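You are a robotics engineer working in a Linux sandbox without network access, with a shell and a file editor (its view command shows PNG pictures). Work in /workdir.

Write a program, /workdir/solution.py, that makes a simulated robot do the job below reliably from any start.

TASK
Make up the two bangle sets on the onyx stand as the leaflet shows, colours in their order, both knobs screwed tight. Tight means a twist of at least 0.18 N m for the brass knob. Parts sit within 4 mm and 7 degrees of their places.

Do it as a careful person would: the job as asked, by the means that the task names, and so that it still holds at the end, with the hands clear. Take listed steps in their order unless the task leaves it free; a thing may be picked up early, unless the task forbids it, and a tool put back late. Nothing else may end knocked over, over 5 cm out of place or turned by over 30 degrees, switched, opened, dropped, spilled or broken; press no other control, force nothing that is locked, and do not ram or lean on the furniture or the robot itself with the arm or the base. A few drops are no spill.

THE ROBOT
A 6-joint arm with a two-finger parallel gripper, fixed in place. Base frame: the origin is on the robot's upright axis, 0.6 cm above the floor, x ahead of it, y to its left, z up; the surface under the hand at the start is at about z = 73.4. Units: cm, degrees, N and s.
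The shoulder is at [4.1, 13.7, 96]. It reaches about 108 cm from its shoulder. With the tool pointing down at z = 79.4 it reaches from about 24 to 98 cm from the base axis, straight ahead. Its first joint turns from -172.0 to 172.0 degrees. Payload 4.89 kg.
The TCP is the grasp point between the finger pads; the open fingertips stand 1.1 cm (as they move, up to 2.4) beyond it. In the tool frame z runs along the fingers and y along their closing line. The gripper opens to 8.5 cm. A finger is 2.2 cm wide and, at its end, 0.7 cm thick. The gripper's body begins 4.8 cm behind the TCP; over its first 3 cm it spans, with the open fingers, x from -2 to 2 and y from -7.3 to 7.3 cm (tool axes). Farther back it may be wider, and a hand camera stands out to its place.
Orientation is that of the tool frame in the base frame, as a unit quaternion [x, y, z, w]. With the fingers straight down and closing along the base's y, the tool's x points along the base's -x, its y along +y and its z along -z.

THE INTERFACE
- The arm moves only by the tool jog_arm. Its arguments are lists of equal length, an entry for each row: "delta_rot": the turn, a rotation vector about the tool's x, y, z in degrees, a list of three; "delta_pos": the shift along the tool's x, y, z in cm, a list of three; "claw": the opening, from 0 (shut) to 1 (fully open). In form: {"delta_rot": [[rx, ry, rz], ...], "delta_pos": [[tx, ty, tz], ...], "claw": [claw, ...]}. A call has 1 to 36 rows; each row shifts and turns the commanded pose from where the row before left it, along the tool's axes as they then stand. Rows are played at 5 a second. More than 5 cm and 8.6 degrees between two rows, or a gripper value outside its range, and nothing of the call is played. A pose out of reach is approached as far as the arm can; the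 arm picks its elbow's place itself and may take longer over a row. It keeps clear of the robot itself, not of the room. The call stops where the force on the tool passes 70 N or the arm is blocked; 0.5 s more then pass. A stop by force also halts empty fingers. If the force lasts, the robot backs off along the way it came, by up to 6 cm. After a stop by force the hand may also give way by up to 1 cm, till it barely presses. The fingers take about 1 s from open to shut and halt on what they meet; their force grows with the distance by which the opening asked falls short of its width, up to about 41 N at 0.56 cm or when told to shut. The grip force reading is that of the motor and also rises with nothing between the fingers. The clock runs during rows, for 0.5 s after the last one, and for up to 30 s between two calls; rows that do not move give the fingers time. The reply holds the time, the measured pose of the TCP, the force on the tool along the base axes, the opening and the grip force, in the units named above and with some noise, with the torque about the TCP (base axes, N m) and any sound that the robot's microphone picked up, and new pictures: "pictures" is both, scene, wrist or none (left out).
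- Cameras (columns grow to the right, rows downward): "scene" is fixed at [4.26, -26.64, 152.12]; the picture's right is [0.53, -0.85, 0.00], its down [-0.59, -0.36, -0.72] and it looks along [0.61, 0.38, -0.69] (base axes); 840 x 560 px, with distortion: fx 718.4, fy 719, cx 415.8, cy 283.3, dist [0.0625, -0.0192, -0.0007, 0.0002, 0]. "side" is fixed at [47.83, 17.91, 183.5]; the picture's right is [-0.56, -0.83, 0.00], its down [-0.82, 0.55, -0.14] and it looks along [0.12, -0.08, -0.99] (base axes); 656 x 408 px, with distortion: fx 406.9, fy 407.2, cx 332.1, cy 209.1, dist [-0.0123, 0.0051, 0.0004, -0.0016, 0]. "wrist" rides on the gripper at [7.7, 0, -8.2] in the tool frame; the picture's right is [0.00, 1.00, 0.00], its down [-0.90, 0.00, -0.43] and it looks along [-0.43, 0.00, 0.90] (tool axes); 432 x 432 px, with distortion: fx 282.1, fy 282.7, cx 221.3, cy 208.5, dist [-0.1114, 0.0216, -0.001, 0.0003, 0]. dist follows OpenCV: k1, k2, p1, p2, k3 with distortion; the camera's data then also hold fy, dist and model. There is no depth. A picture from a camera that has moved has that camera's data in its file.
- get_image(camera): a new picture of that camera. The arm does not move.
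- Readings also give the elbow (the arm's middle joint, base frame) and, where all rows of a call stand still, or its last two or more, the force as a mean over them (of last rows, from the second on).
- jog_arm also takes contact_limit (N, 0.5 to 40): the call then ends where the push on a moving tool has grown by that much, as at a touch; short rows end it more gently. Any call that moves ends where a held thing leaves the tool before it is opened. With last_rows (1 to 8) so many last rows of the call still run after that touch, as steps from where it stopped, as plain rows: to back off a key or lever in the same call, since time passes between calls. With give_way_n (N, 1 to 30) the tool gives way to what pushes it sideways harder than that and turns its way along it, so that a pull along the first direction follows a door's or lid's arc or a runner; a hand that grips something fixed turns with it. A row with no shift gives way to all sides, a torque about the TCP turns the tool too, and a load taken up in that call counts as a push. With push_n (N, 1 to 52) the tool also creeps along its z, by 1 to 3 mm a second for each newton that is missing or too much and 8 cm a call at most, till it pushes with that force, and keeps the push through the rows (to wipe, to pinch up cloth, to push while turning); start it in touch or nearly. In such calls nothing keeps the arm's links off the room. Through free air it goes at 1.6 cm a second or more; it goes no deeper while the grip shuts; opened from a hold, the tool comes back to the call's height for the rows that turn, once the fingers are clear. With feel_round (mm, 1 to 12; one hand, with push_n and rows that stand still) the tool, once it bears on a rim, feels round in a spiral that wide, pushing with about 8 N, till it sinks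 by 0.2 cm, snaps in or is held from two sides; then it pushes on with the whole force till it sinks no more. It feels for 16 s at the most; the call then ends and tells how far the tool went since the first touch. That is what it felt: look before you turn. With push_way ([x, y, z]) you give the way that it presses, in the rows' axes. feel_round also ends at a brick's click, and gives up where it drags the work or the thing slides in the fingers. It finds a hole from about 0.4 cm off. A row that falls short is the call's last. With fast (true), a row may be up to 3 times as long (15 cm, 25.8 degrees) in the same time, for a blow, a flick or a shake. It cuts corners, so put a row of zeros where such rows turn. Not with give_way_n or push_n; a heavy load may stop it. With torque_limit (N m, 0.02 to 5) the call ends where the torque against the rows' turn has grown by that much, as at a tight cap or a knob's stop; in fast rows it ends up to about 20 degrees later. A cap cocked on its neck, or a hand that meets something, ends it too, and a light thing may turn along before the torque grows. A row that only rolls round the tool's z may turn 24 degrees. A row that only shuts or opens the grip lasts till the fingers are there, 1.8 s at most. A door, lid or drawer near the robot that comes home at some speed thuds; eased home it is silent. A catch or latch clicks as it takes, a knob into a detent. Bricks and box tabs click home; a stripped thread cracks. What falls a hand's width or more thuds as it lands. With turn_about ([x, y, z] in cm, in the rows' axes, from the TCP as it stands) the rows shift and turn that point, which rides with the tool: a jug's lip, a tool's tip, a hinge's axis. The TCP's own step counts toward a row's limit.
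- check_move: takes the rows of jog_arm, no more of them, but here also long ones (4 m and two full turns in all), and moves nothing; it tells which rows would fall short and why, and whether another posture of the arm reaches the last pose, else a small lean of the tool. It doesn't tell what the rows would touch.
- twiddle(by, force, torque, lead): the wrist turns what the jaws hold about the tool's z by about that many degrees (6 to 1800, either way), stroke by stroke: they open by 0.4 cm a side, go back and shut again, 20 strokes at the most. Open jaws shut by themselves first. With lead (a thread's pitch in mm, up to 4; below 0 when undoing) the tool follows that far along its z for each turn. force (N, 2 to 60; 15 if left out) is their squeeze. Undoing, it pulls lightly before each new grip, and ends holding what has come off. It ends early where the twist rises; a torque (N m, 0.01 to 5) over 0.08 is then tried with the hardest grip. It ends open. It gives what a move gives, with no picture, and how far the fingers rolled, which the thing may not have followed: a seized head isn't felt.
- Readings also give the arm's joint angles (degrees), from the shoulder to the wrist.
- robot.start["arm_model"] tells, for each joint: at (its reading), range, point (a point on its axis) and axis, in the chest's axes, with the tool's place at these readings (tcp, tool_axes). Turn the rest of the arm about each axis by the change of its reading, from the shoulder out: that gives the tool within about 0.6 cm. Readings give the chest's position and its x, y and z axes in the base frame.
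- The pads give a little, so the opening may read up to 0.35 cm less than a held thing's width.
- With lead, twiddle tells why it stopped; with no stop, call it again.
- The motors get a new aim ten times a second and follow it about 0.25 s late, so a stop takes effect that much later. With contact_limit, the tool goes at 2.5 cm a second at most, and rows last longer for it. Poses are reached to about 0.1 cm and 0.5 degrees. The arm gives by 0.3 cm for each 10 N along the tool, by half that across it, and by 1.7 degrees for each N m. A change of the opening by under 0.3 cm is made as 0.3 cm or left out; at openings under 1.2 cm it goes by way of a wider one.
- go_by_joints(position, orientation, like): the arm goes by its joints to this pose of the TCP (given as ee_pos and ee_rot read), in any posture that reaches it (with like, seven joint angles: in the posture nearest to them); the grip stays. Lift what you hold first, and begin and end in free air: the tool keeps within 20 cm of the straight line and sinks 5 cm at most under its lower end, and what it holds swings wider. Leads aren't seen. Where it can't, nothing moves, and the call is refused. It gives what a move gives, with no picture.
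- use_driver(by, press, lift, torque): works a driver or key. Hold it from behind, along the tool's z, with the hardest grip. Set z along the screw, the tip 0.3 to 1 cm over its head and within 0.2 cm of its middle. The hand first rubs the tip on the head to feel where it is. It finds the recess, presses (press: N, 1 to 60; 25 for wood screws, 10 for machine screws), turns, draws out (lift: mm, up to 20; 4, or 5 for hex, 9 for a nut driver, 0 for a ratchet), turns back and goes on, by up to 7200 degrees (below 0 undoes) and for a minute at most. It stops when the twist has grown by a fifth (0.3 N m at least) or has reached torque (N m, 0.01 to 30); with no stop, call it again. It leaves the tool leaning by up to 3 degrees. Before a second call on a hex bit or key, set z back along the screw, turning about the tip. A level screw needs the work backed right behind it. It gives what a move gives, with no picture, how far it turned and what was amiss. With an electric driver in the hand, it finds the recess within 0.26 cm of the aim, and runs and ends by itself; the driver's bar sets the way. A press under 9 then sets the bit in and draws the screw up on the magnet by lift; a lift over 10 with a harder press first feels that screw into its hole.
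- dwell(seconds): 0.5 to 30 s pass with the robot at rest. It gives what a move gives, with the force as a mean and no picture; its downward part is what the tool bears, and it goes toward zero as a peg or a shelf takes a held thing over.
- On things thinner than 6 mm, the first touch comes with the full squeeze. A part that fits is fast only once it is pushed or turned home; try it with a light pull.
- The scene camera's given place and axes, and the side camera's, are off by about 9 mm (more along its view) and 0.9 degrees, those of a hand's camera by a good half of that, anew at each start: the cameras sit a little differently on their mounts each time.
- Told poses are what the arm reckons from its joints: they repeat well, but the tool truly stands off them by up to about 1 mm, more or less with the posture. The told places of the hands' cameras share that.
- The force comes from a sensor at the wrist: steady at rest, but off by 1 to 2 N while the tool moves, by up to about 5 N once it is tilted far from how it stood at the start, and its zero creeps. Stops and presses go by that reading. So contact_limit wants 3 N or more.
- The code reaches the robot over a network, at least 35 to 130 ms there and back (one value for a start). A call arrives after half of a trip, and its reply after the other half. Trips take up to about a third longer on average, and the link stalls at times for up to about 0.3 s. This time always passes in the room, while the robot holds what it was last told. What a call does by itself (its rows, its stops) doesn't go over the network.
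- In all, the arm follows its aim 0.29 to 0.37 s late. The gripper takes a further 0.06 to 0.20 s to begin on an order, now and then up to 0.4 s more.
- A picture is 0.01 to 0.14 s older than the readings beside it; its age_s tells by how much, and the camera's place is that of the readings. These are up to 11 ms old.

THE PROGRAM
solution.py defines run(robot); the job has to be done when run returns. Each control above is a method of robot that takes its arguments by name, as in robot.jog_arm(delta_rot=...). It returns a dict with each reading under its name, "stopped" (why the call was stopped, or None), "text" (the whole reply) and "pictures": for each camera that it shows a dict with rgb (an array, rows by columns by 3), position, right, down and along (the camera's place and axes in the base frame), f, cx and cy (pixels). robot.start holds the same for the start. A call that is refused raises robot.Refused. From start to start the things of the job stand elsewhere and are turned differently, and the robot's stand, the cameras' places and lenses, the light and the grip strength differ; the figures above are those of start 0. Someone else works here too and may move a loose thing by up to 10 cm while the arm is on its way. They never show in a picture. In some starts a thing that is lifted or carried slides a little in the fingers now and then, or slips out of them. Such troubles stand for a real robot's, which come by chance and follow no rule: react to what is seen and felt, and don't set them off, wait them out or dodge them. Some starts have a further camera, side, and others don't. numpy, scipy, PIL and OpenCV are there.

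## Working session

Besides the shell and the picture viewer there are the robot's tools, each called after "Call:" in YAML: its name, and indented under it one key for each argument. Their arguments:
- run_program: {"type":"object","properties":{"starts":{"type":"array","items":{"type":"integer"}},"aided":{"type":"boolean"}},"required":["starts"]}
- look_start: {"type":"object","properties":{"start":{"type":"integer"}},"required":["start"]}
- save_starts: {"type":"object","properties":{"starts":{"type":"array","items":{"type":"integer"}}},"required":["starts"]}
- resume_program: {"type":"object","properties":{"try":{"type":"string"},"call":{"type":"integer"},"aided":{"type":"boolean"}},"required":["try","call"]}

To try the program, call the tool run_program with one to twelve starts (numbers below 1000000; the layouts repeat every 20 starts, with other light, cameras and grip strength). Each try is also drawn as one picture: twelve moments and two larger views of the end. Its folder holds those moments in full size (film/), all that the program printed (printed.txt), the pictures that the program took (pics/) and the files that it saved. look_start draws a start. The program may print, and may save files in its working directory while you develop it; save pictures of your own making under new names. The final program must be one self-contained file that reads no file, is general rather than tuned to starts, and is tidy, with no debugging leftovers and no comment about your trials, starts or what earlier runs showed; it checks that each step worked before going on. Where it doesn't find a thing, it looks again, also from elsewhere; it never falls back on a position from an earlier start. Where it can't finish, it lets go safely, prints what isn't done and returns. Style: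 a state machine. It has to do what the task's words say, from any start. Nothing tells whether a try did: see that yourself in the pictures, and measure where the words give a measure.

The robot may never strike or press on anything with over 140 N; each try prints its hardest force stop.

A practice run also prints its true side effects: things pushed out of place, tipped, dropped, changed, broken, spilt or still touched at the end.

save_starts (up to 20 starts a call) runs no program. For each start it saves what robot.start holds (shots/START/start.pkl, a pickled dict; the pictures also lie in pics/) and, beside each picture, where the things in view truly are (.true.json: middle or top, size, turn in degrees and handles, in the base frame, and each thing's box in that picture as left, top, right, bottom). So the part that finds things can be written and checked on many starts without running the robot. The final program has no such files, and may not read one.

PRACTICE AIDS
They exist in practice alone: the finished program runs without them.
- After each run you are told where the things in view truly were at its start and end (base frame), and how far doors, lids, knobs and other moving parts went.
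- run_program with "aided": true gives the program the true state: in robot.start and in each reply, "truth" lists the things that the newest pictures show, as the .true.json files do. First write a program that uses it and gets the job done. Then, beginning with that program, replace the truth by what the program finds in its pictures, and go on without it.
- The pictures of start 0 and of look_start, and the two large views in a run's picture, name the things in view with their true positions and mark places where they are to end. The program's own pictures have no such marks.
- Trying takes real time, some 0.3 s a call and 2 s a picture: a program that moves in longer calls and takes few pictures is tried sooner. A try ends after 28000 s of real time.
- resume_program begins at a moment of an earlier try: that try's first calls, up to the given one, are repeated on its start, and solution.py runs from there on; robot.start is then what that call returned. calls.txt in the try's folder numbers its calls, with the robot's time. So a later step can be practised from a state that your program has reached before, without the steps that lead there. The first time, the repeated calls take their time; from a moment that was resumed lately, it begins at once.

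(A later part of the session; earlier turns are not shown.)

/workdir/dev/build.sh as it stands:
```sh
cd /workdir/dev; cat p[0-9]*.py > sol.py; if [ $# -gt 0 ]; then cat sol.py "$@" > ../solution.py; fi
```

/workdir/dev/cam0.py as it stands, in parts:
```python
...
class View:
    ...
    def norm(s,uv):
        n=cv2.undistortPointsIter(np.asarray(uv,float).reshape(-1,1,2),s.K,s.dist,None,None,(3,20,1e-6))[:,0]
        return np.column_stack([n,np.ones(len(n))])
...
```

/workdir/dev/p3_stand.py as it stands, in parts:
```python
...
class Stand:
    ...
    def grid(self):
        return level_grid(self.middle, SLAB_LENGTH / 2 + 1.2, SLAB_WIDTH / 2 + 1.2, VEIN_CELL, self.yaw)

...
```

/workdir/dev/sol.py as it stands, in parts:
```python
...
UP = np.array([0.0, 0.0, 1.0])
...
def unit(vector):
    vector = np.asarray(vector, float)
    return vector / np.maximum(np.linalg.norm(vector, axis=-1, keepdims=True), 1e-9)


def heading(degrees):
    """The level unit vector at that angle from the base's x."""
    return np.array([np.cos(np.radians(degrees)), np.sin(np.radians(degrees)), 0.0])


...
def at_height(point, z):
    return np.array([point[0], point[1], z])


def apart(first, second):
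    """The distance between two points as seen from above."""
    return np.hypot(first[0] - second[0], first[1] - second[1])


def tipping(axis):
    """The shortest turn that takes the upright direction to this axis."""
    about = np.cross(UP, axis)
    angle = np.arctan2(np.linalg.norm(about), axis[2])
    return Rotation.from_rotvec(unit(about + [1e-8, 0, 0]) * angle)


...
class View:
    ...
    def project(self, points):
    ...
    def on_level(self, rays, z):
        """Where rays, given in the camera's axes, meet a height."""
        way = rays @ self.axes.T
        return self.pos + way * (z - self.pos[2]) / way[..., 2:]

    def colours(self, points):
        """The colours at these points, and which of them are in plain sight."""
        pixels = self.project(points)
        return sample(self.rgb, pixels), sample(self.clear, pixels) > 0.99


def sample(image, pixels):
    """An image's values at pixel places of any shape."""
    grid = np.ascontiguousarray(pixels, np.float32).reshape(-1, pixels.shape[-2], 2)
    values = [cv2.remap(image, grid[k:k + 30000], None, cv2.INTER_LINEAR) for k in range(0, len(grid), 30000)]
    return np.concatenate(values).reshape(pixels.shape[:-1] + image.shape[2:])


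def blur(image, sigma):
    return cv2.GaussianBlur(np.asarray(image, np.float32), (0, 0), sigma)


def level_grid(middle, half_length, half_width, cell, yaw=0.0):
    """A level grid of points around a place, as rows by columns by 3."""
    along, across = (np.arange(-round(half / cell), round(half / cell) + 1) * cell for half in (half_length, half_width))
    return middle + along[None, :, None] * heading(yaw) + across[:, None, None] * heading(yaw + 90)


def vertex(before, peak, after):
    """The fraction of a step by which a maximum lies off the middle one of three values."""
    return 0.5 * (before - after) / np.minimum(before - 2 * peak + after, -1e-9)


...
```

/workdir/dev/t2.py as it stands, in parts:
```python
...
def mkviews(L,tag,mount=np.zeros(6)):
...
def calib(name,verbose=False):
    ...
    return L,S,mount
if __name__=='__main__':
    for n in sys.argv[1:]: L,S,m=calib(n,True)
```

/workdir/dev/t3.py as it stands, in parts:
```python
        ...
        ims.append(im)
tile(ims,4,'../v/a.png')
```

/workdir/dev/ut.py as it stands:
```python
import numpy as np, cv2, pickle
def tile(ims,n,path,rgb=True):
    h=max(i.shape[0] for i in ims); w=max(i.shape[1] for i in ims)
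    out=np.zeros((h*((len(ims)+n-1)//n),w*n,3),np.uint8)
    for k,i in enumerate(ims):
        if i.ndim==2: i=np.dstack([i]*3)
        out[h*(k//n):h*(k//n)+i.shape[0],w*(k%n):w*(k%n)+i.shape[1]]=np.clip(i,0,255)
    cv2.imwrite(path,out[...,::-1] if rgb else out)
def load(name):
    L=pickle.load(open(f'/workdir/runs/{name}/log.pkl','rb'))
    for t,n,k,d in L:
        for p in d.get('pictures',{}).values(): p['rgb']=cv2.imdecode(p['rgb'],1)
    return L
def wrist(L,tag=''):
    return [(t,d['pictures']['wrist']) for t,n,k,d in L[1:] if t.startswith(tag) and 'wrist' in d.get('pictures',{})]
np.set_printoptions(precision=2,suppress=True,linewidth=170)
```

```bash
cd /workdir/dev; cat > p4_parts.py <<'EOF'


# ------------------------------------------------------------------- parts

SETS = (("gold", "red", "white", "white", "red", "gold"),
        ("blue", "pink", "green", "green", "pink", "blue"))
BANGLE_HEIGHTS = {"gold": 1.6, "red": 1.3, "white": 1.2, "blue": 1.6, "pink": 1.3, "green": 1.2}

# Each part is a set of tubes round its axis: inner radius, outer radius, lower end, upper end.
TUBES = {"roll": [(0.0, 2.36, 0.0, 8.7), (0.0, 2.05, 8.7, 9.2)],
         "knob": [(0.0, 2.7, 0.0, 0.25), (0.0, 1.45, 0.25, 2.1), (0.0, 0.8, 2.1, 2.5)],
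         **{colour: [(2.52, 2.88, 0.0, height)] for colour, height in BANGLE_HEIGHTS.items()}}


@dataclass(eq=False)
class Part:
    """A roll, knob or bangle: the middle of its underside, its axis, and how well it was seen."""

    kind: str
    foot: np.ndarray
    axis: np.ndarray
    score: float = 0.0

    @property
    def height(self):
        return TUBES[self.kind][-1][3]

    @property
    def middle(self):
        return self.foot + self.axis * self.height / 2

    @property
    def tilt(self):
        return np.degrees(np.arccos(np.clip(self.axis[2], -1, 1)))

    def moved(self, shift, turn=Rotation.identity()):
        """The part shifted, and turned about its middle."""
        axis = turn.apply(self.axis)
        return Part(self.kind, self.middle + shift - axis * self.height / 2, axis, self.score)

    def covers(self, eye, points):
        """Which lines of sight from the eye through these points meet the part."""
        start, way = eye - self.foot, points - eye
        start_z, way_z = start @ self.axis, way @ self.axis + 1e-9
        a, b, c = np.sum(way * way, -1) - way_z ** 2 + 1e-6, way @ start - way_z * start_z, start @ start - start_z ** 2
        met = np.zeros(points.shape[:-1], bool)
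        for inner, outer, low, high in TUBES[self.kind]:
            ends = np.sort([(low - start_z) / way_z, (high - start_z) / way_z], axis=0)
            steps = np.stack([np.clip(-b / a, *ends), *ends])
            squares = a * steps ** 2 + 2 * b * steps + c
            met |= (squares[0] <= outer ** 2) & (squares[1:].max(axis=0) >= inner ** 2)
        return met

    def outline(self, eye):
        """Points on the part's outline as seen from the eye, and the outward direction at each."""
        spokes = tipping(self.axis).apply([heading(angle) for angle in range(0, 360, 6)])
        sideways = unit(np.cross(self.axis, eye - self.foot))
        toward = np.cross(sideways, self.axis)
        points, tangents = [], []
        for inner, outer, low, high in TUBES[self.kind]:
            for radius in filter(None, (inner, outer)):
                for z in (low, high):
                    points.append(self.foot + z * self.axis + radius * spokes)
                    tangents.append(np.cross(self.axis, spokes))
            share = outer / max((eye - self.foot) @ toward, 1e-6)
            for side in (-1, 1) if share < 1 else ():
                flank = self.foot + outer * (share * toward + side * np.sqrt(1 - share ** 2) * sideways)
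                points.append(flank + np.arange(low + 0.15, high, 0.3)[:, None] * self.axis)
                tangents.append(np.tile(self.axis, (len(points[-1]), 1)))
        points = np.concatenate(points)
        normals = unit(np.cross(np.concatenate(tangents), points - eye))
        side = self.covers(eye, points - 0.01 * normals).astype(int) - self.covers(eye, points + 0.01 * normals)
        return points[side != 0], (normals * side[:, None])[side != 0]


def pixel_normals(view, points, normals):
    """The outline's pixels, its outward directions in the picture, and the pixels per cm along them."""
    pixels = view.project(points)
    steps = (view.project(points + 0.01 * normals) - pixels) / 0.01
    return pixels, unit(steps), np.linalg.norm(steps, axis=-1)


def contrast(inner, outer):
    """How unlike two colours are, from 0 to 1, whatever the brightness of the light."""
    step = inner - outer
    grey = step.mean(axis=-1, keepdims=True)
    size = np.linalg.norm(2 * step - grey, axis=-1) / ((inner + outer).mean(axis=-1) + 40)
    return size / (size + 0.15)


def best_shift(view, part, shifts, spread):
    """The part at the one of these shifts where its outline lies best on the picture's edges."""
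    points, normals = part.outline(view.pos)
    _, outward, scale = pixel_normals(view, points, normals)
    outward = outward * np.maximum(spread * scale, 1.0)[:, None]
    pixels = view.project(points + shifts[:, None])
    seen = sample(view.clear, pixels)
    edges = contrast(sample(view.rgb, pixels - outward), sample(view.rgb, pixels + outward))
    scores = (edges * seen).sum(axis=1) / np.maximum(seen.sum(axis=1), 0.6 * len(points))
    return Part(part.kind, part.foot + shifts[scores.argmax()], part.axis, scores.max())


def refine(views, part, shifts, turns=()):
    """Draw the outline onto the nearest edges, free along `shifts` and about `turns`.

    The result's score is the share of the visible outline that lies on an edge.
    """
    offsets = np.arange(-3.0, 3.01, 0.5)
    for width in (2.0, 1.5, 1.0, 1.0, 1.0):
        rows, misses, weights, hits = [], [], [], []
        for view in views:
            points, normals = part.outline(view.pos)
            pixels, outward, scale = pixel_normals(view, points, normals)
            seen = sample(view.clear, pixels) > 0.99
            line = pixels[:, None] + offsets[:, None] * outward[:, None]
            step = sample(view.rgb, line - 0.7 * outward[:, None]) - sample(view.rgb, line + 0.7 * outward[:, None])
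            edge = np.linalg.norm(2 * step - step.mean(axis=-1, keepdims=True), axis=-1)
            peaks = edge[:, 1:-1] * (edge[:, 1:-1] >= np.maximum(edge[:, :-2], edge[:, 2:]))
            at = 1 + np.argmax(peaks / (1 + (offsets[1:-1] / width / 1.5) ** 2), axis=1)
            before, peak, after = (edge[np.arange(len(at)), at + k] for k in (-1, 0, 1))
            miss = offsets[at] + 0.5 * np.clip(vertex(before, peak, after), -1, 1)
            strength = peak / (sample(view.rgb, pixels).mean(axis=-1) + 20)
            moves = [normals @ way for way in shifts] + [np.cross(points - part.middle, normals) @ way for way in turns]
            rows.append(np.column_stack(moves) * scale[:, None])
            misses.append(miss)
            weights.append(seen * strength / (strength + 0.3) / np.sqrt(1 + (miss / width * 1.5) ** 2))
            hits.append(np.sum(seen * (abs(miss) < 1.0) * (strength > 0.15)) / max(seen.sum(), 0.5 * len(seen)))
        rows, misses, weights = map(np.concatenate, (rows, misses, weights))
        rows = rows * weights[:, None]
        change = np.linalg.solve(rows.T @ rows + 20 * np.eye(rows.shape[1]), rows.T @ (misses * weights))
        part = part.moved(change[:len(shifts)] @ shifts,
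                          Rotation.from_rotvec(change[len(shifts):] @ np.reshape(turns, (-1, 3))))
    part.score = np.mean(hits)
    return part
EOF
sh build.sh; cat > t4.py <<'EOF'
from t2 import *
def kind(n): return 'roll' if 'roll' in n else 'knob' if 'knob' in n else n.split()[0]
def crop(v,p,size=280,col=(0,255,255),ext=None):
    pts,_=p.outline(v.pos); uv=v.project(pts); c=(uv.min(0)+uv.max(0))/2; e=ext or (uv.max(0)-uv.min(0)).max()*1.25; k=size/e
    M=np.array([[k,0,size/2-k*c[0]],[0,k,size/2-k*c[1]]])
    im=cv2.warpAffine((255*(v.rgb/255)**.8).astype(np.uint8),M,(size,size),flags=cv2.INTER_CUBIC)
    for q in uv[::2]: cv2.circle(im,tuple(np.round(M@[*q,1]).astype(int)),1,col,-1)
    cv2.putText(im,f'{p.kind} {p.score:.2f}',(3,14),0,.5,(0,0,255),1)
    return im
if __name__=='__main__':
  D=[];ims=[]
  for n in sys.argv[1:]:
    L,S,m=calib(n); T=S.middle[2]-2.4
    for v in mkviews(L,'hover',m):
        nm,c=eval(v.tag[6:]); p=Part(kind(nm),at_height(c,T),UP)
        p=best_shift(v,p,level_grid(np.zeros(3),1,1,.1).reshape(-1,3),.1); s0=p.score
        p=refine([v],p,np.eye(3)[:2]); D.append((v,p,c,s0))
  for k in TUBES:
    E=np.array([[*v.hr.inv().apply(at_height(p.foot-c,0))[:2],s0,p.score] for v,p,c,s0 in D if p.kind==k]); print(k,E.mean(0),E.std(0))
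    ims+=[crop(v,p) for v,p,c,s0 in D if p.kind==k][::2 if k!='knob' else 1][:3]
  tile(ims,6,'../v/a.png')
EOF
python3 t4.py 008_start{1,3,7,6}
```

```text
roll [ 0.01 -0.05  0.7   0.91] [0.05 0.12 0.03 0.04]
knob [ 0.03 -0.    0.66  0.48] [0.07 0.16 0.01 0.1 ]
gold [0.03 0.   0.69 0.81] [0.06 0.11 0.02 0.06]
red [ 0.06 -0.01  0.71  0.83] [0.05 0.08 0.01 0.03]
white [ 0.06 -0.02  0.59  0.81] [0.07 0.12 0.06 0.07]
blue [ 0.08 -0.01  0.67  0.74] [0.07 0.11 0.01 0.04]
pink [ 0.05 -0.01  0.66  0.81] [0.07 0.1  0.03 0.05]
green [ 0.06 -0.02  0.69  0.69] [0.07 0.1  0.01 0.05]
```

View /workdir/v/a.png

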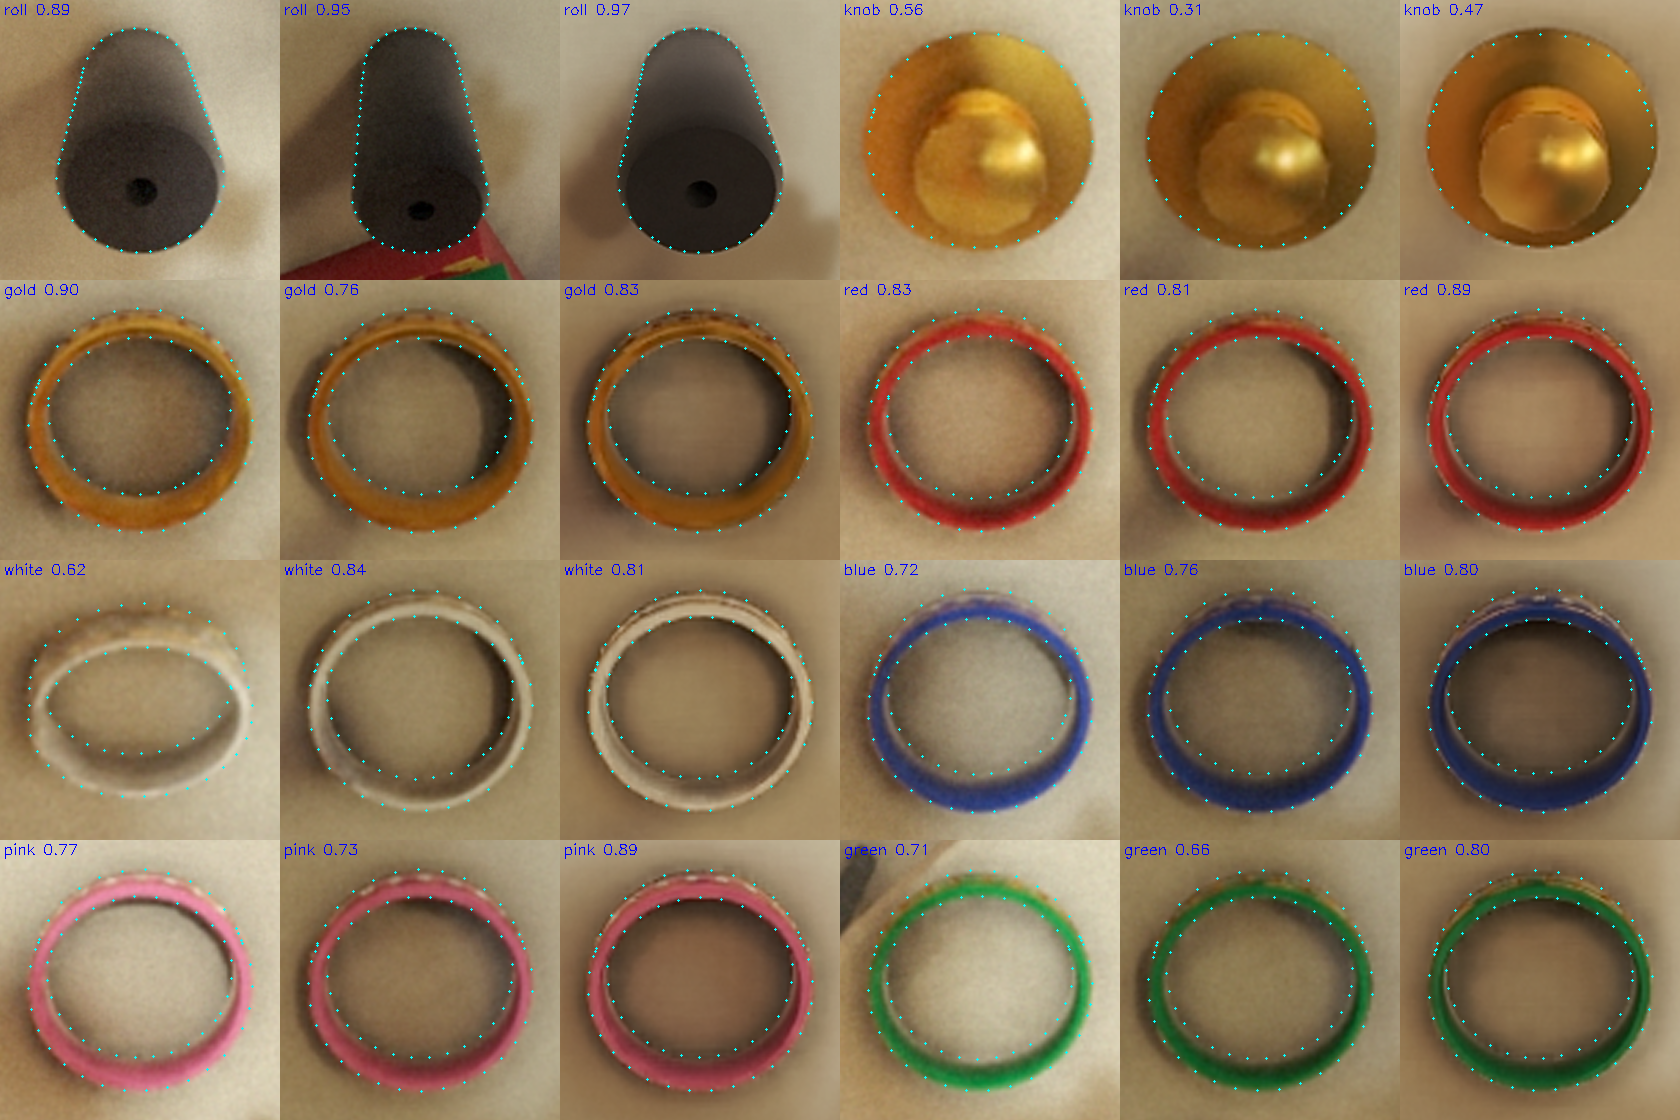

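```bash
cd /workdir/dev; cat > t5.py <<'EOF'
from t4 import *
import sol
from scipy.optimize import minimize
D=[]
for n in ['008_start1','008_start3','008_start6','008_start7']:
    L,S,m=calib(n); T=S.middle[2]-2.4
    for v in mkviews(L,'hover',m):
      for t in L[0][3]['truth']:
        if 'stand' in t['name']: continue
        p=Part(kind(t['name']),at_height(t['centre'],T),UP)
        if apart(v.pos,p.foot)>16 or not v.colours(p.outline(v.pos)[0])[1].all(): continue
        p=best_shift(v,p,level_grid(np.zeros(3),.4,.4,.1).reshape(-1,3),.1)
        D.append((v,refine([v],p,np.eye(3)[:2])))
G=level_grid(np.zeros(3),.08,.08,.02).reshape(-1,3)
def fit(kinds,mk,x0):
    d=[(v,p) for v,p in D if p.kind in kinds][::2 if len(kinds)>1 else 1]
    def f(x):
        for k in kinds: TUBES[k]=mk(x,k)
        return -np.mean([best_shift(v,p,G,0).score for v,p in d])
    o=minimize(f,x0,method='Nelder-Mead',options=dict(maxfev=130,initial_simplex=np.vstack([x0,x0+.06*np.eye(len(x0))]))); print(kinds,len(d),np.round(o.x,3).tolist(),f(x0),f(o.x))
fit(['roll'],lambda x,k:[(0,x[0],x[3],x[1]),(0,x[2],x[1],9.2)],np.array([2.36,8.7,2.15,0]))
fit(['knob'],lambda x,k:[(0,x[0],0,x[1]),(0,1.45,x[1],2.1),(0,.8,2.1,2.5)],np.array([2.78,.2]))
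fit(list(BANGLE_HEIGHTS),lambda x,k:[(2.8,x[1],x[3],x[2]),(x[0],x[1],x[2],BANGLE_HEIGHTS[k]+x[4])],np.array([2.52,2.86,.35,0,0]))
EOF
time python3 t5.py; python3 -c "
from ut import *
L=pickle.load(open('../runs/004_start0/log.pkl','rb'))
I=[d['pictures']['wrist']['rgb'] for t,d in L[1:] if 'wrist' in d.get('pictures',{}) and t!='cal']
L=pickle.load(open('../runs/005_start0/log.pkl','rb'))
J=[d['pictures']['wrist']['rgb'] for t,d in L[1:] if t=='b_over']
def z(i,x,y,e): return cv2.resize((255*(i[y-e:y+e,x-e:x+e]/255)**.7).astype(np.uint8),(420,420),interpolation=cv2.INTER_CUBIC)[::-1,::-1]
tile([z(I[4],220,232,75),z(I[2],220,365,35),z(I[8],224,235,85),z(J[1],222,275,85)],4,'../v/a.png')
"
```

```text
['roll'] 8 [2.382, 8.649, 2.071, 0.095] -0.6574071 -0.6670189
['knob'] 9 [2.763, 0.262] -0.6848668 -0.6857095
['gold', 'red', 'white', 'blue', 'pink', 'green'] 39 [2.584, 2.823, 0.273, 0.117, -0.037] -0.6707882 -0.68305886
real	0m24.017s
user	0m25.645s
sys	0m0.308s
```

View /workdir/v/a.png

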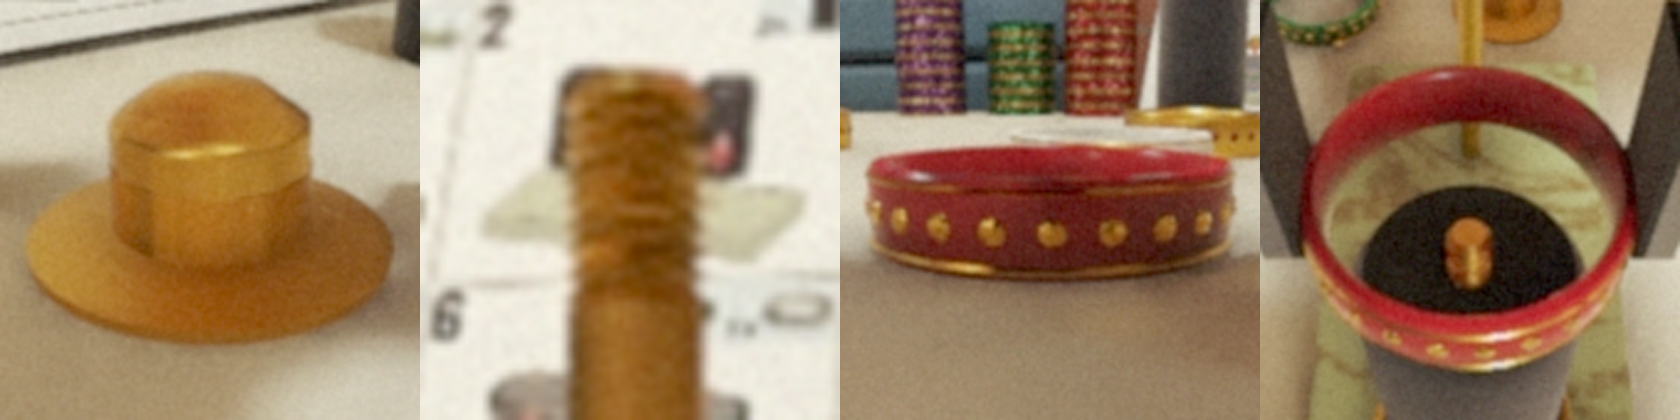

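```bash
cd /workdir/dev; python3 - <<'EOF'
s=open('p4_parts.py').read()
a=s.index('TUBES = {'); b=s.index('@dataclass')
s=s[:a]+'''TUBES = {"roll": [(0.0, 2.38, 0.0, 8.65), (0.0, 2.07, 8.65, 9.2)],
         "knob": [(0.0, 2.78, 0.0, 0.22), (0.0, 1.48, 0.22, 2.05), (0.0, 0.7, 2.05, 2.6)],
         **{colour: [(2.56, 2.85, 0.0, height)] for colour, height in BANGLE_HEIGHTS.items()}}
SPOKES = np.array([heading(angle) for angle in range(0, 360, 6)])
LEVEL = np.eye(3)[:2]


'''+s[b:]
s=s.replace("apply([heading(angle) for angle in range(0, 360, 6)])","apply(SPOKES)")
open('p4_parts.py','w').write(s)
EOF
cat > p5_spot.py <<'EOF'


def level_shifts(reach, cell):
    return level_grid(np.zeros(3), reach, reach, cell).reshape(-1, 3)


def peaks_of(score, grid, least, spacing):
    return grid[(score == ndimage.maximum_filter(score, spacing)) & (score > least)]


def round_things(view, grid, cell):
    """Places at which the picture's edges run round a circle about as wide as a bangle."""
    rgb, seen = view.colours(grid)
    down, right = np.gradient(blur(np.log(rgb + 20), 0.7), axis=(0, 1))
    edges = np.sum((right + 1j * down) ** 2, axis=-1)
    edges *= ndimage.binary_erosion(seen, iterations=2) / (abs(edges) + 0.004)
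    offsets = level_grid(np.zeros(3), 3.4, 3.4, cell) @ [1, 1j, 0]
    band = abs(abs(offsets) - 2.75) < 0.5
    kernel = band * np.exp(2j * np.angle(offsets)) / band.sum()
    score = sum(cv2.filter2D(np.float32(half(edges)), -1, np.float32(half(kernel))) for half in (np.real, np.imag))
    return peaks_of(score, grid, 0.3, 13)


def tints(view, part):
    """The log colours of a part's rim and of its core against the ground around it, and how even that is."""
    spokes = tipping(part.axis).apply(SPOKES)
    _, outer, low, high = TUBES[part.kind][0]
    rim = [part.foot + (outer - 0.15 - 0.3 * (part.kind not in BANGLE_HEIGHTS)) * spokes + z * part.axis for z in (high, (low + 2 * high) / 3)]
    ground = part.foot + 4.2 * SPOKES
    logs = []
    for points in (np.concatenate(rim), part.middle + 1.1 * spokes, ground[~part.covers(view.pos, ground)]):
        rgb, seen = view.colours(points)
        logs.append(np.log(rgb[seen if seen.any() else ~seen] + 8))
    white = np.median(logs[2], axis=0)
    return logs[0] - white, logs[1] - white, np.median(abs(np.diff(logs[2][::2], axis=0)))
EOF
sh build.sh; cat > t6.py <<'EOF'
from t4 import *
R=[]
for n in sys.argv[1:]:
    L,S,m=calib(n); T=S.middle[2]-2.4; tr=[t for t in L[0][3]['truth'] if 'stand' not in t['name']]
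    for v in mkviews(L,'survey',m)+mkviews(L,'hover',m)[::2]:
        g=level_grid(v.on_level(UP,T+.7),40,40,.25); C=round_things(v,g,.25)
        for t in tr:
            if 'roll' not in t['name'] and apart(t['centre'],v.pos)<.9*(v.pos[2]-T) and v.colours(t['centre']+3.5*SPOKES)[1].all() and min([apart(c,t['centre']) for c in C]+[9])>1: print('miss',n,t['name'],v.tag[:6],apart(t['centre'],v.pos))
        for c in C:
            if apart(c,v.pos)>.9*(v.pos[2]-T) or not v.colours(c+3.5*SPOKES)[1].all(): continue
            k=[kind(t['name']) for t in tr if apart(c,t['centre'])<1.5]+['other']
            p=best_shift(v,Part('red',at_height(c,T),UP),level_shifts(.6,.15),.1); q=best_shift(v,Part('knob',at_height(c,T),UP),level_shifts(.75,.15),.1)
            rim,core,ev=tints(v,p if k[0] not in('knob','other') else q)
            M=np.array([[1,-1,0],[0,1,-1],[.33,.33,.33]]).T
            R.append((k[0],[p.score,q.score,*np.median(rim@M,0),*np.median(core@M,0),ev*10],crop(v,q,100),n,c))
for k in list(TUBES)[1:]:
    X=np.array([r[1] for r in R if r[0]==k]); print(k,len(X)); print(np.percentile(X,[0,10,90,100],axis=0))
O=[r for r in R if r[0]=='other']
print(len(O))
tile([r[2] for r in O],16,'../v/a.png')
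pickle.dump(R,open('R.pkl','wb'))
EOF
time python3 t6.py 008_start{1,3,6,7}
```

```text
knob 15
[[ 0.39  0.58  0.11  0.38 -0.97  0.29  0.78 -1.03  0.05]
 [ 0.4   0.67  0.25  0.72 -0.94  0.32  0.84 -0.91  0.09]
 [ 0.51  0.75  0.42  0.98 -0.62  0.42  1.11 -0.64  0.31]
 [ 0.52  0.78  0.43  1.01 -0.04  0.49  1.12 -0.62  0.35]]
gold 27
[[ 0.56  0.6   0.05  0.14 -0.86  0.   -0.03 -0.55  0.1 ]
 [ 0.62  0.62  0.23  0.54 -0.81  0.    0.   -0.31  0.13]
 [ 0.7   0.69  0.4   0.95 -0.52  0.07  0.08 -0.12  0.28]
 [ 0.72  0.74  0.49  1.    0.01  0.17  0.18 -0.1   0.35]]
red 36
[[ 0.62  0.66  0.37 -0.23 -1.03 -0.03 -0.1  -0.35  0.08]
 [ 0.69  0.69  0.61 -0.14 -0.97 -0.   -0.02 -0.19  0.11]
 [ 0.74  0.76  1.16  0.11 -0.65  0.07  0.05 -0.04  0.31]
 [ 0.76  0.76  1.27  0.18 -0.38  0.13  0.16  0.05  0.62]]
white 27
[[ 0.38  0.49 -0.04 -0.11 -0.58 -0.    0.   -0.23  0.09]
 [ 0.43  0.54 -0.02 -0.09 -0.41  0.    0.01 -0.22  0.1 ]
 [ 0.6   0.68  0.08  0.07  0.13  0.05  0.08 -0.06  0.28]
 [ 0.66  0.69  0.11  0.1   0.16  0.08  0.11 -0.04  0.51]]
blue 37
[[ 0.69  0.66 -0.34 -0.99 -1.1  -0.03 -0.05 -0.49  0.07]
 [ 0.71  0.7  -0.28 -0.94 -0.96  0.   -0.04 -0.34  0.12]
 [ 0.76  0.76 -0.03 -0.49 -0.68  0.07  0.04 -0.12  0.35]
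 [ 0.79  0.78  0.03 -0.28 -0.62  0.1   0.1  -0.05  0.57]]
pink 29
[[ 0.56  0.58  0.38 -0.41 -0.89  0.01 -0.02 -0.33  0.08]
 [ 0.59  0.59  0.42 -0.33 -0.38  0.02  0.   -0.25  0.1 ]
 [ 0.66  0.69  0.56 -0.19 -0.22  0.1   0.07 -0.09  0.28]
 [ 0.68  0.73  0.74 -0.11 -0.18  0.11  0.11 -0.07  0.34]]
green 32
[[ 0.58  0.66 -1.27  0.14 -1.07 -0.06 -0.11 -0.23  0.07]
 [ 0.68  0.69 -1.14  0.37 -0.96 -0.04 -0.03 -0.18  0.11]
 [ 0.75  0.78 -0.39  0.54 -0.69  0.02  0.05  0.03  0.32]
 [ 0.76  0.81 -0.16  0.63 -0.59  0.05  0.08  0.1   0.38]]
111
real	0m13.210s
user	0m15.031s
sys	0m0.216s
```

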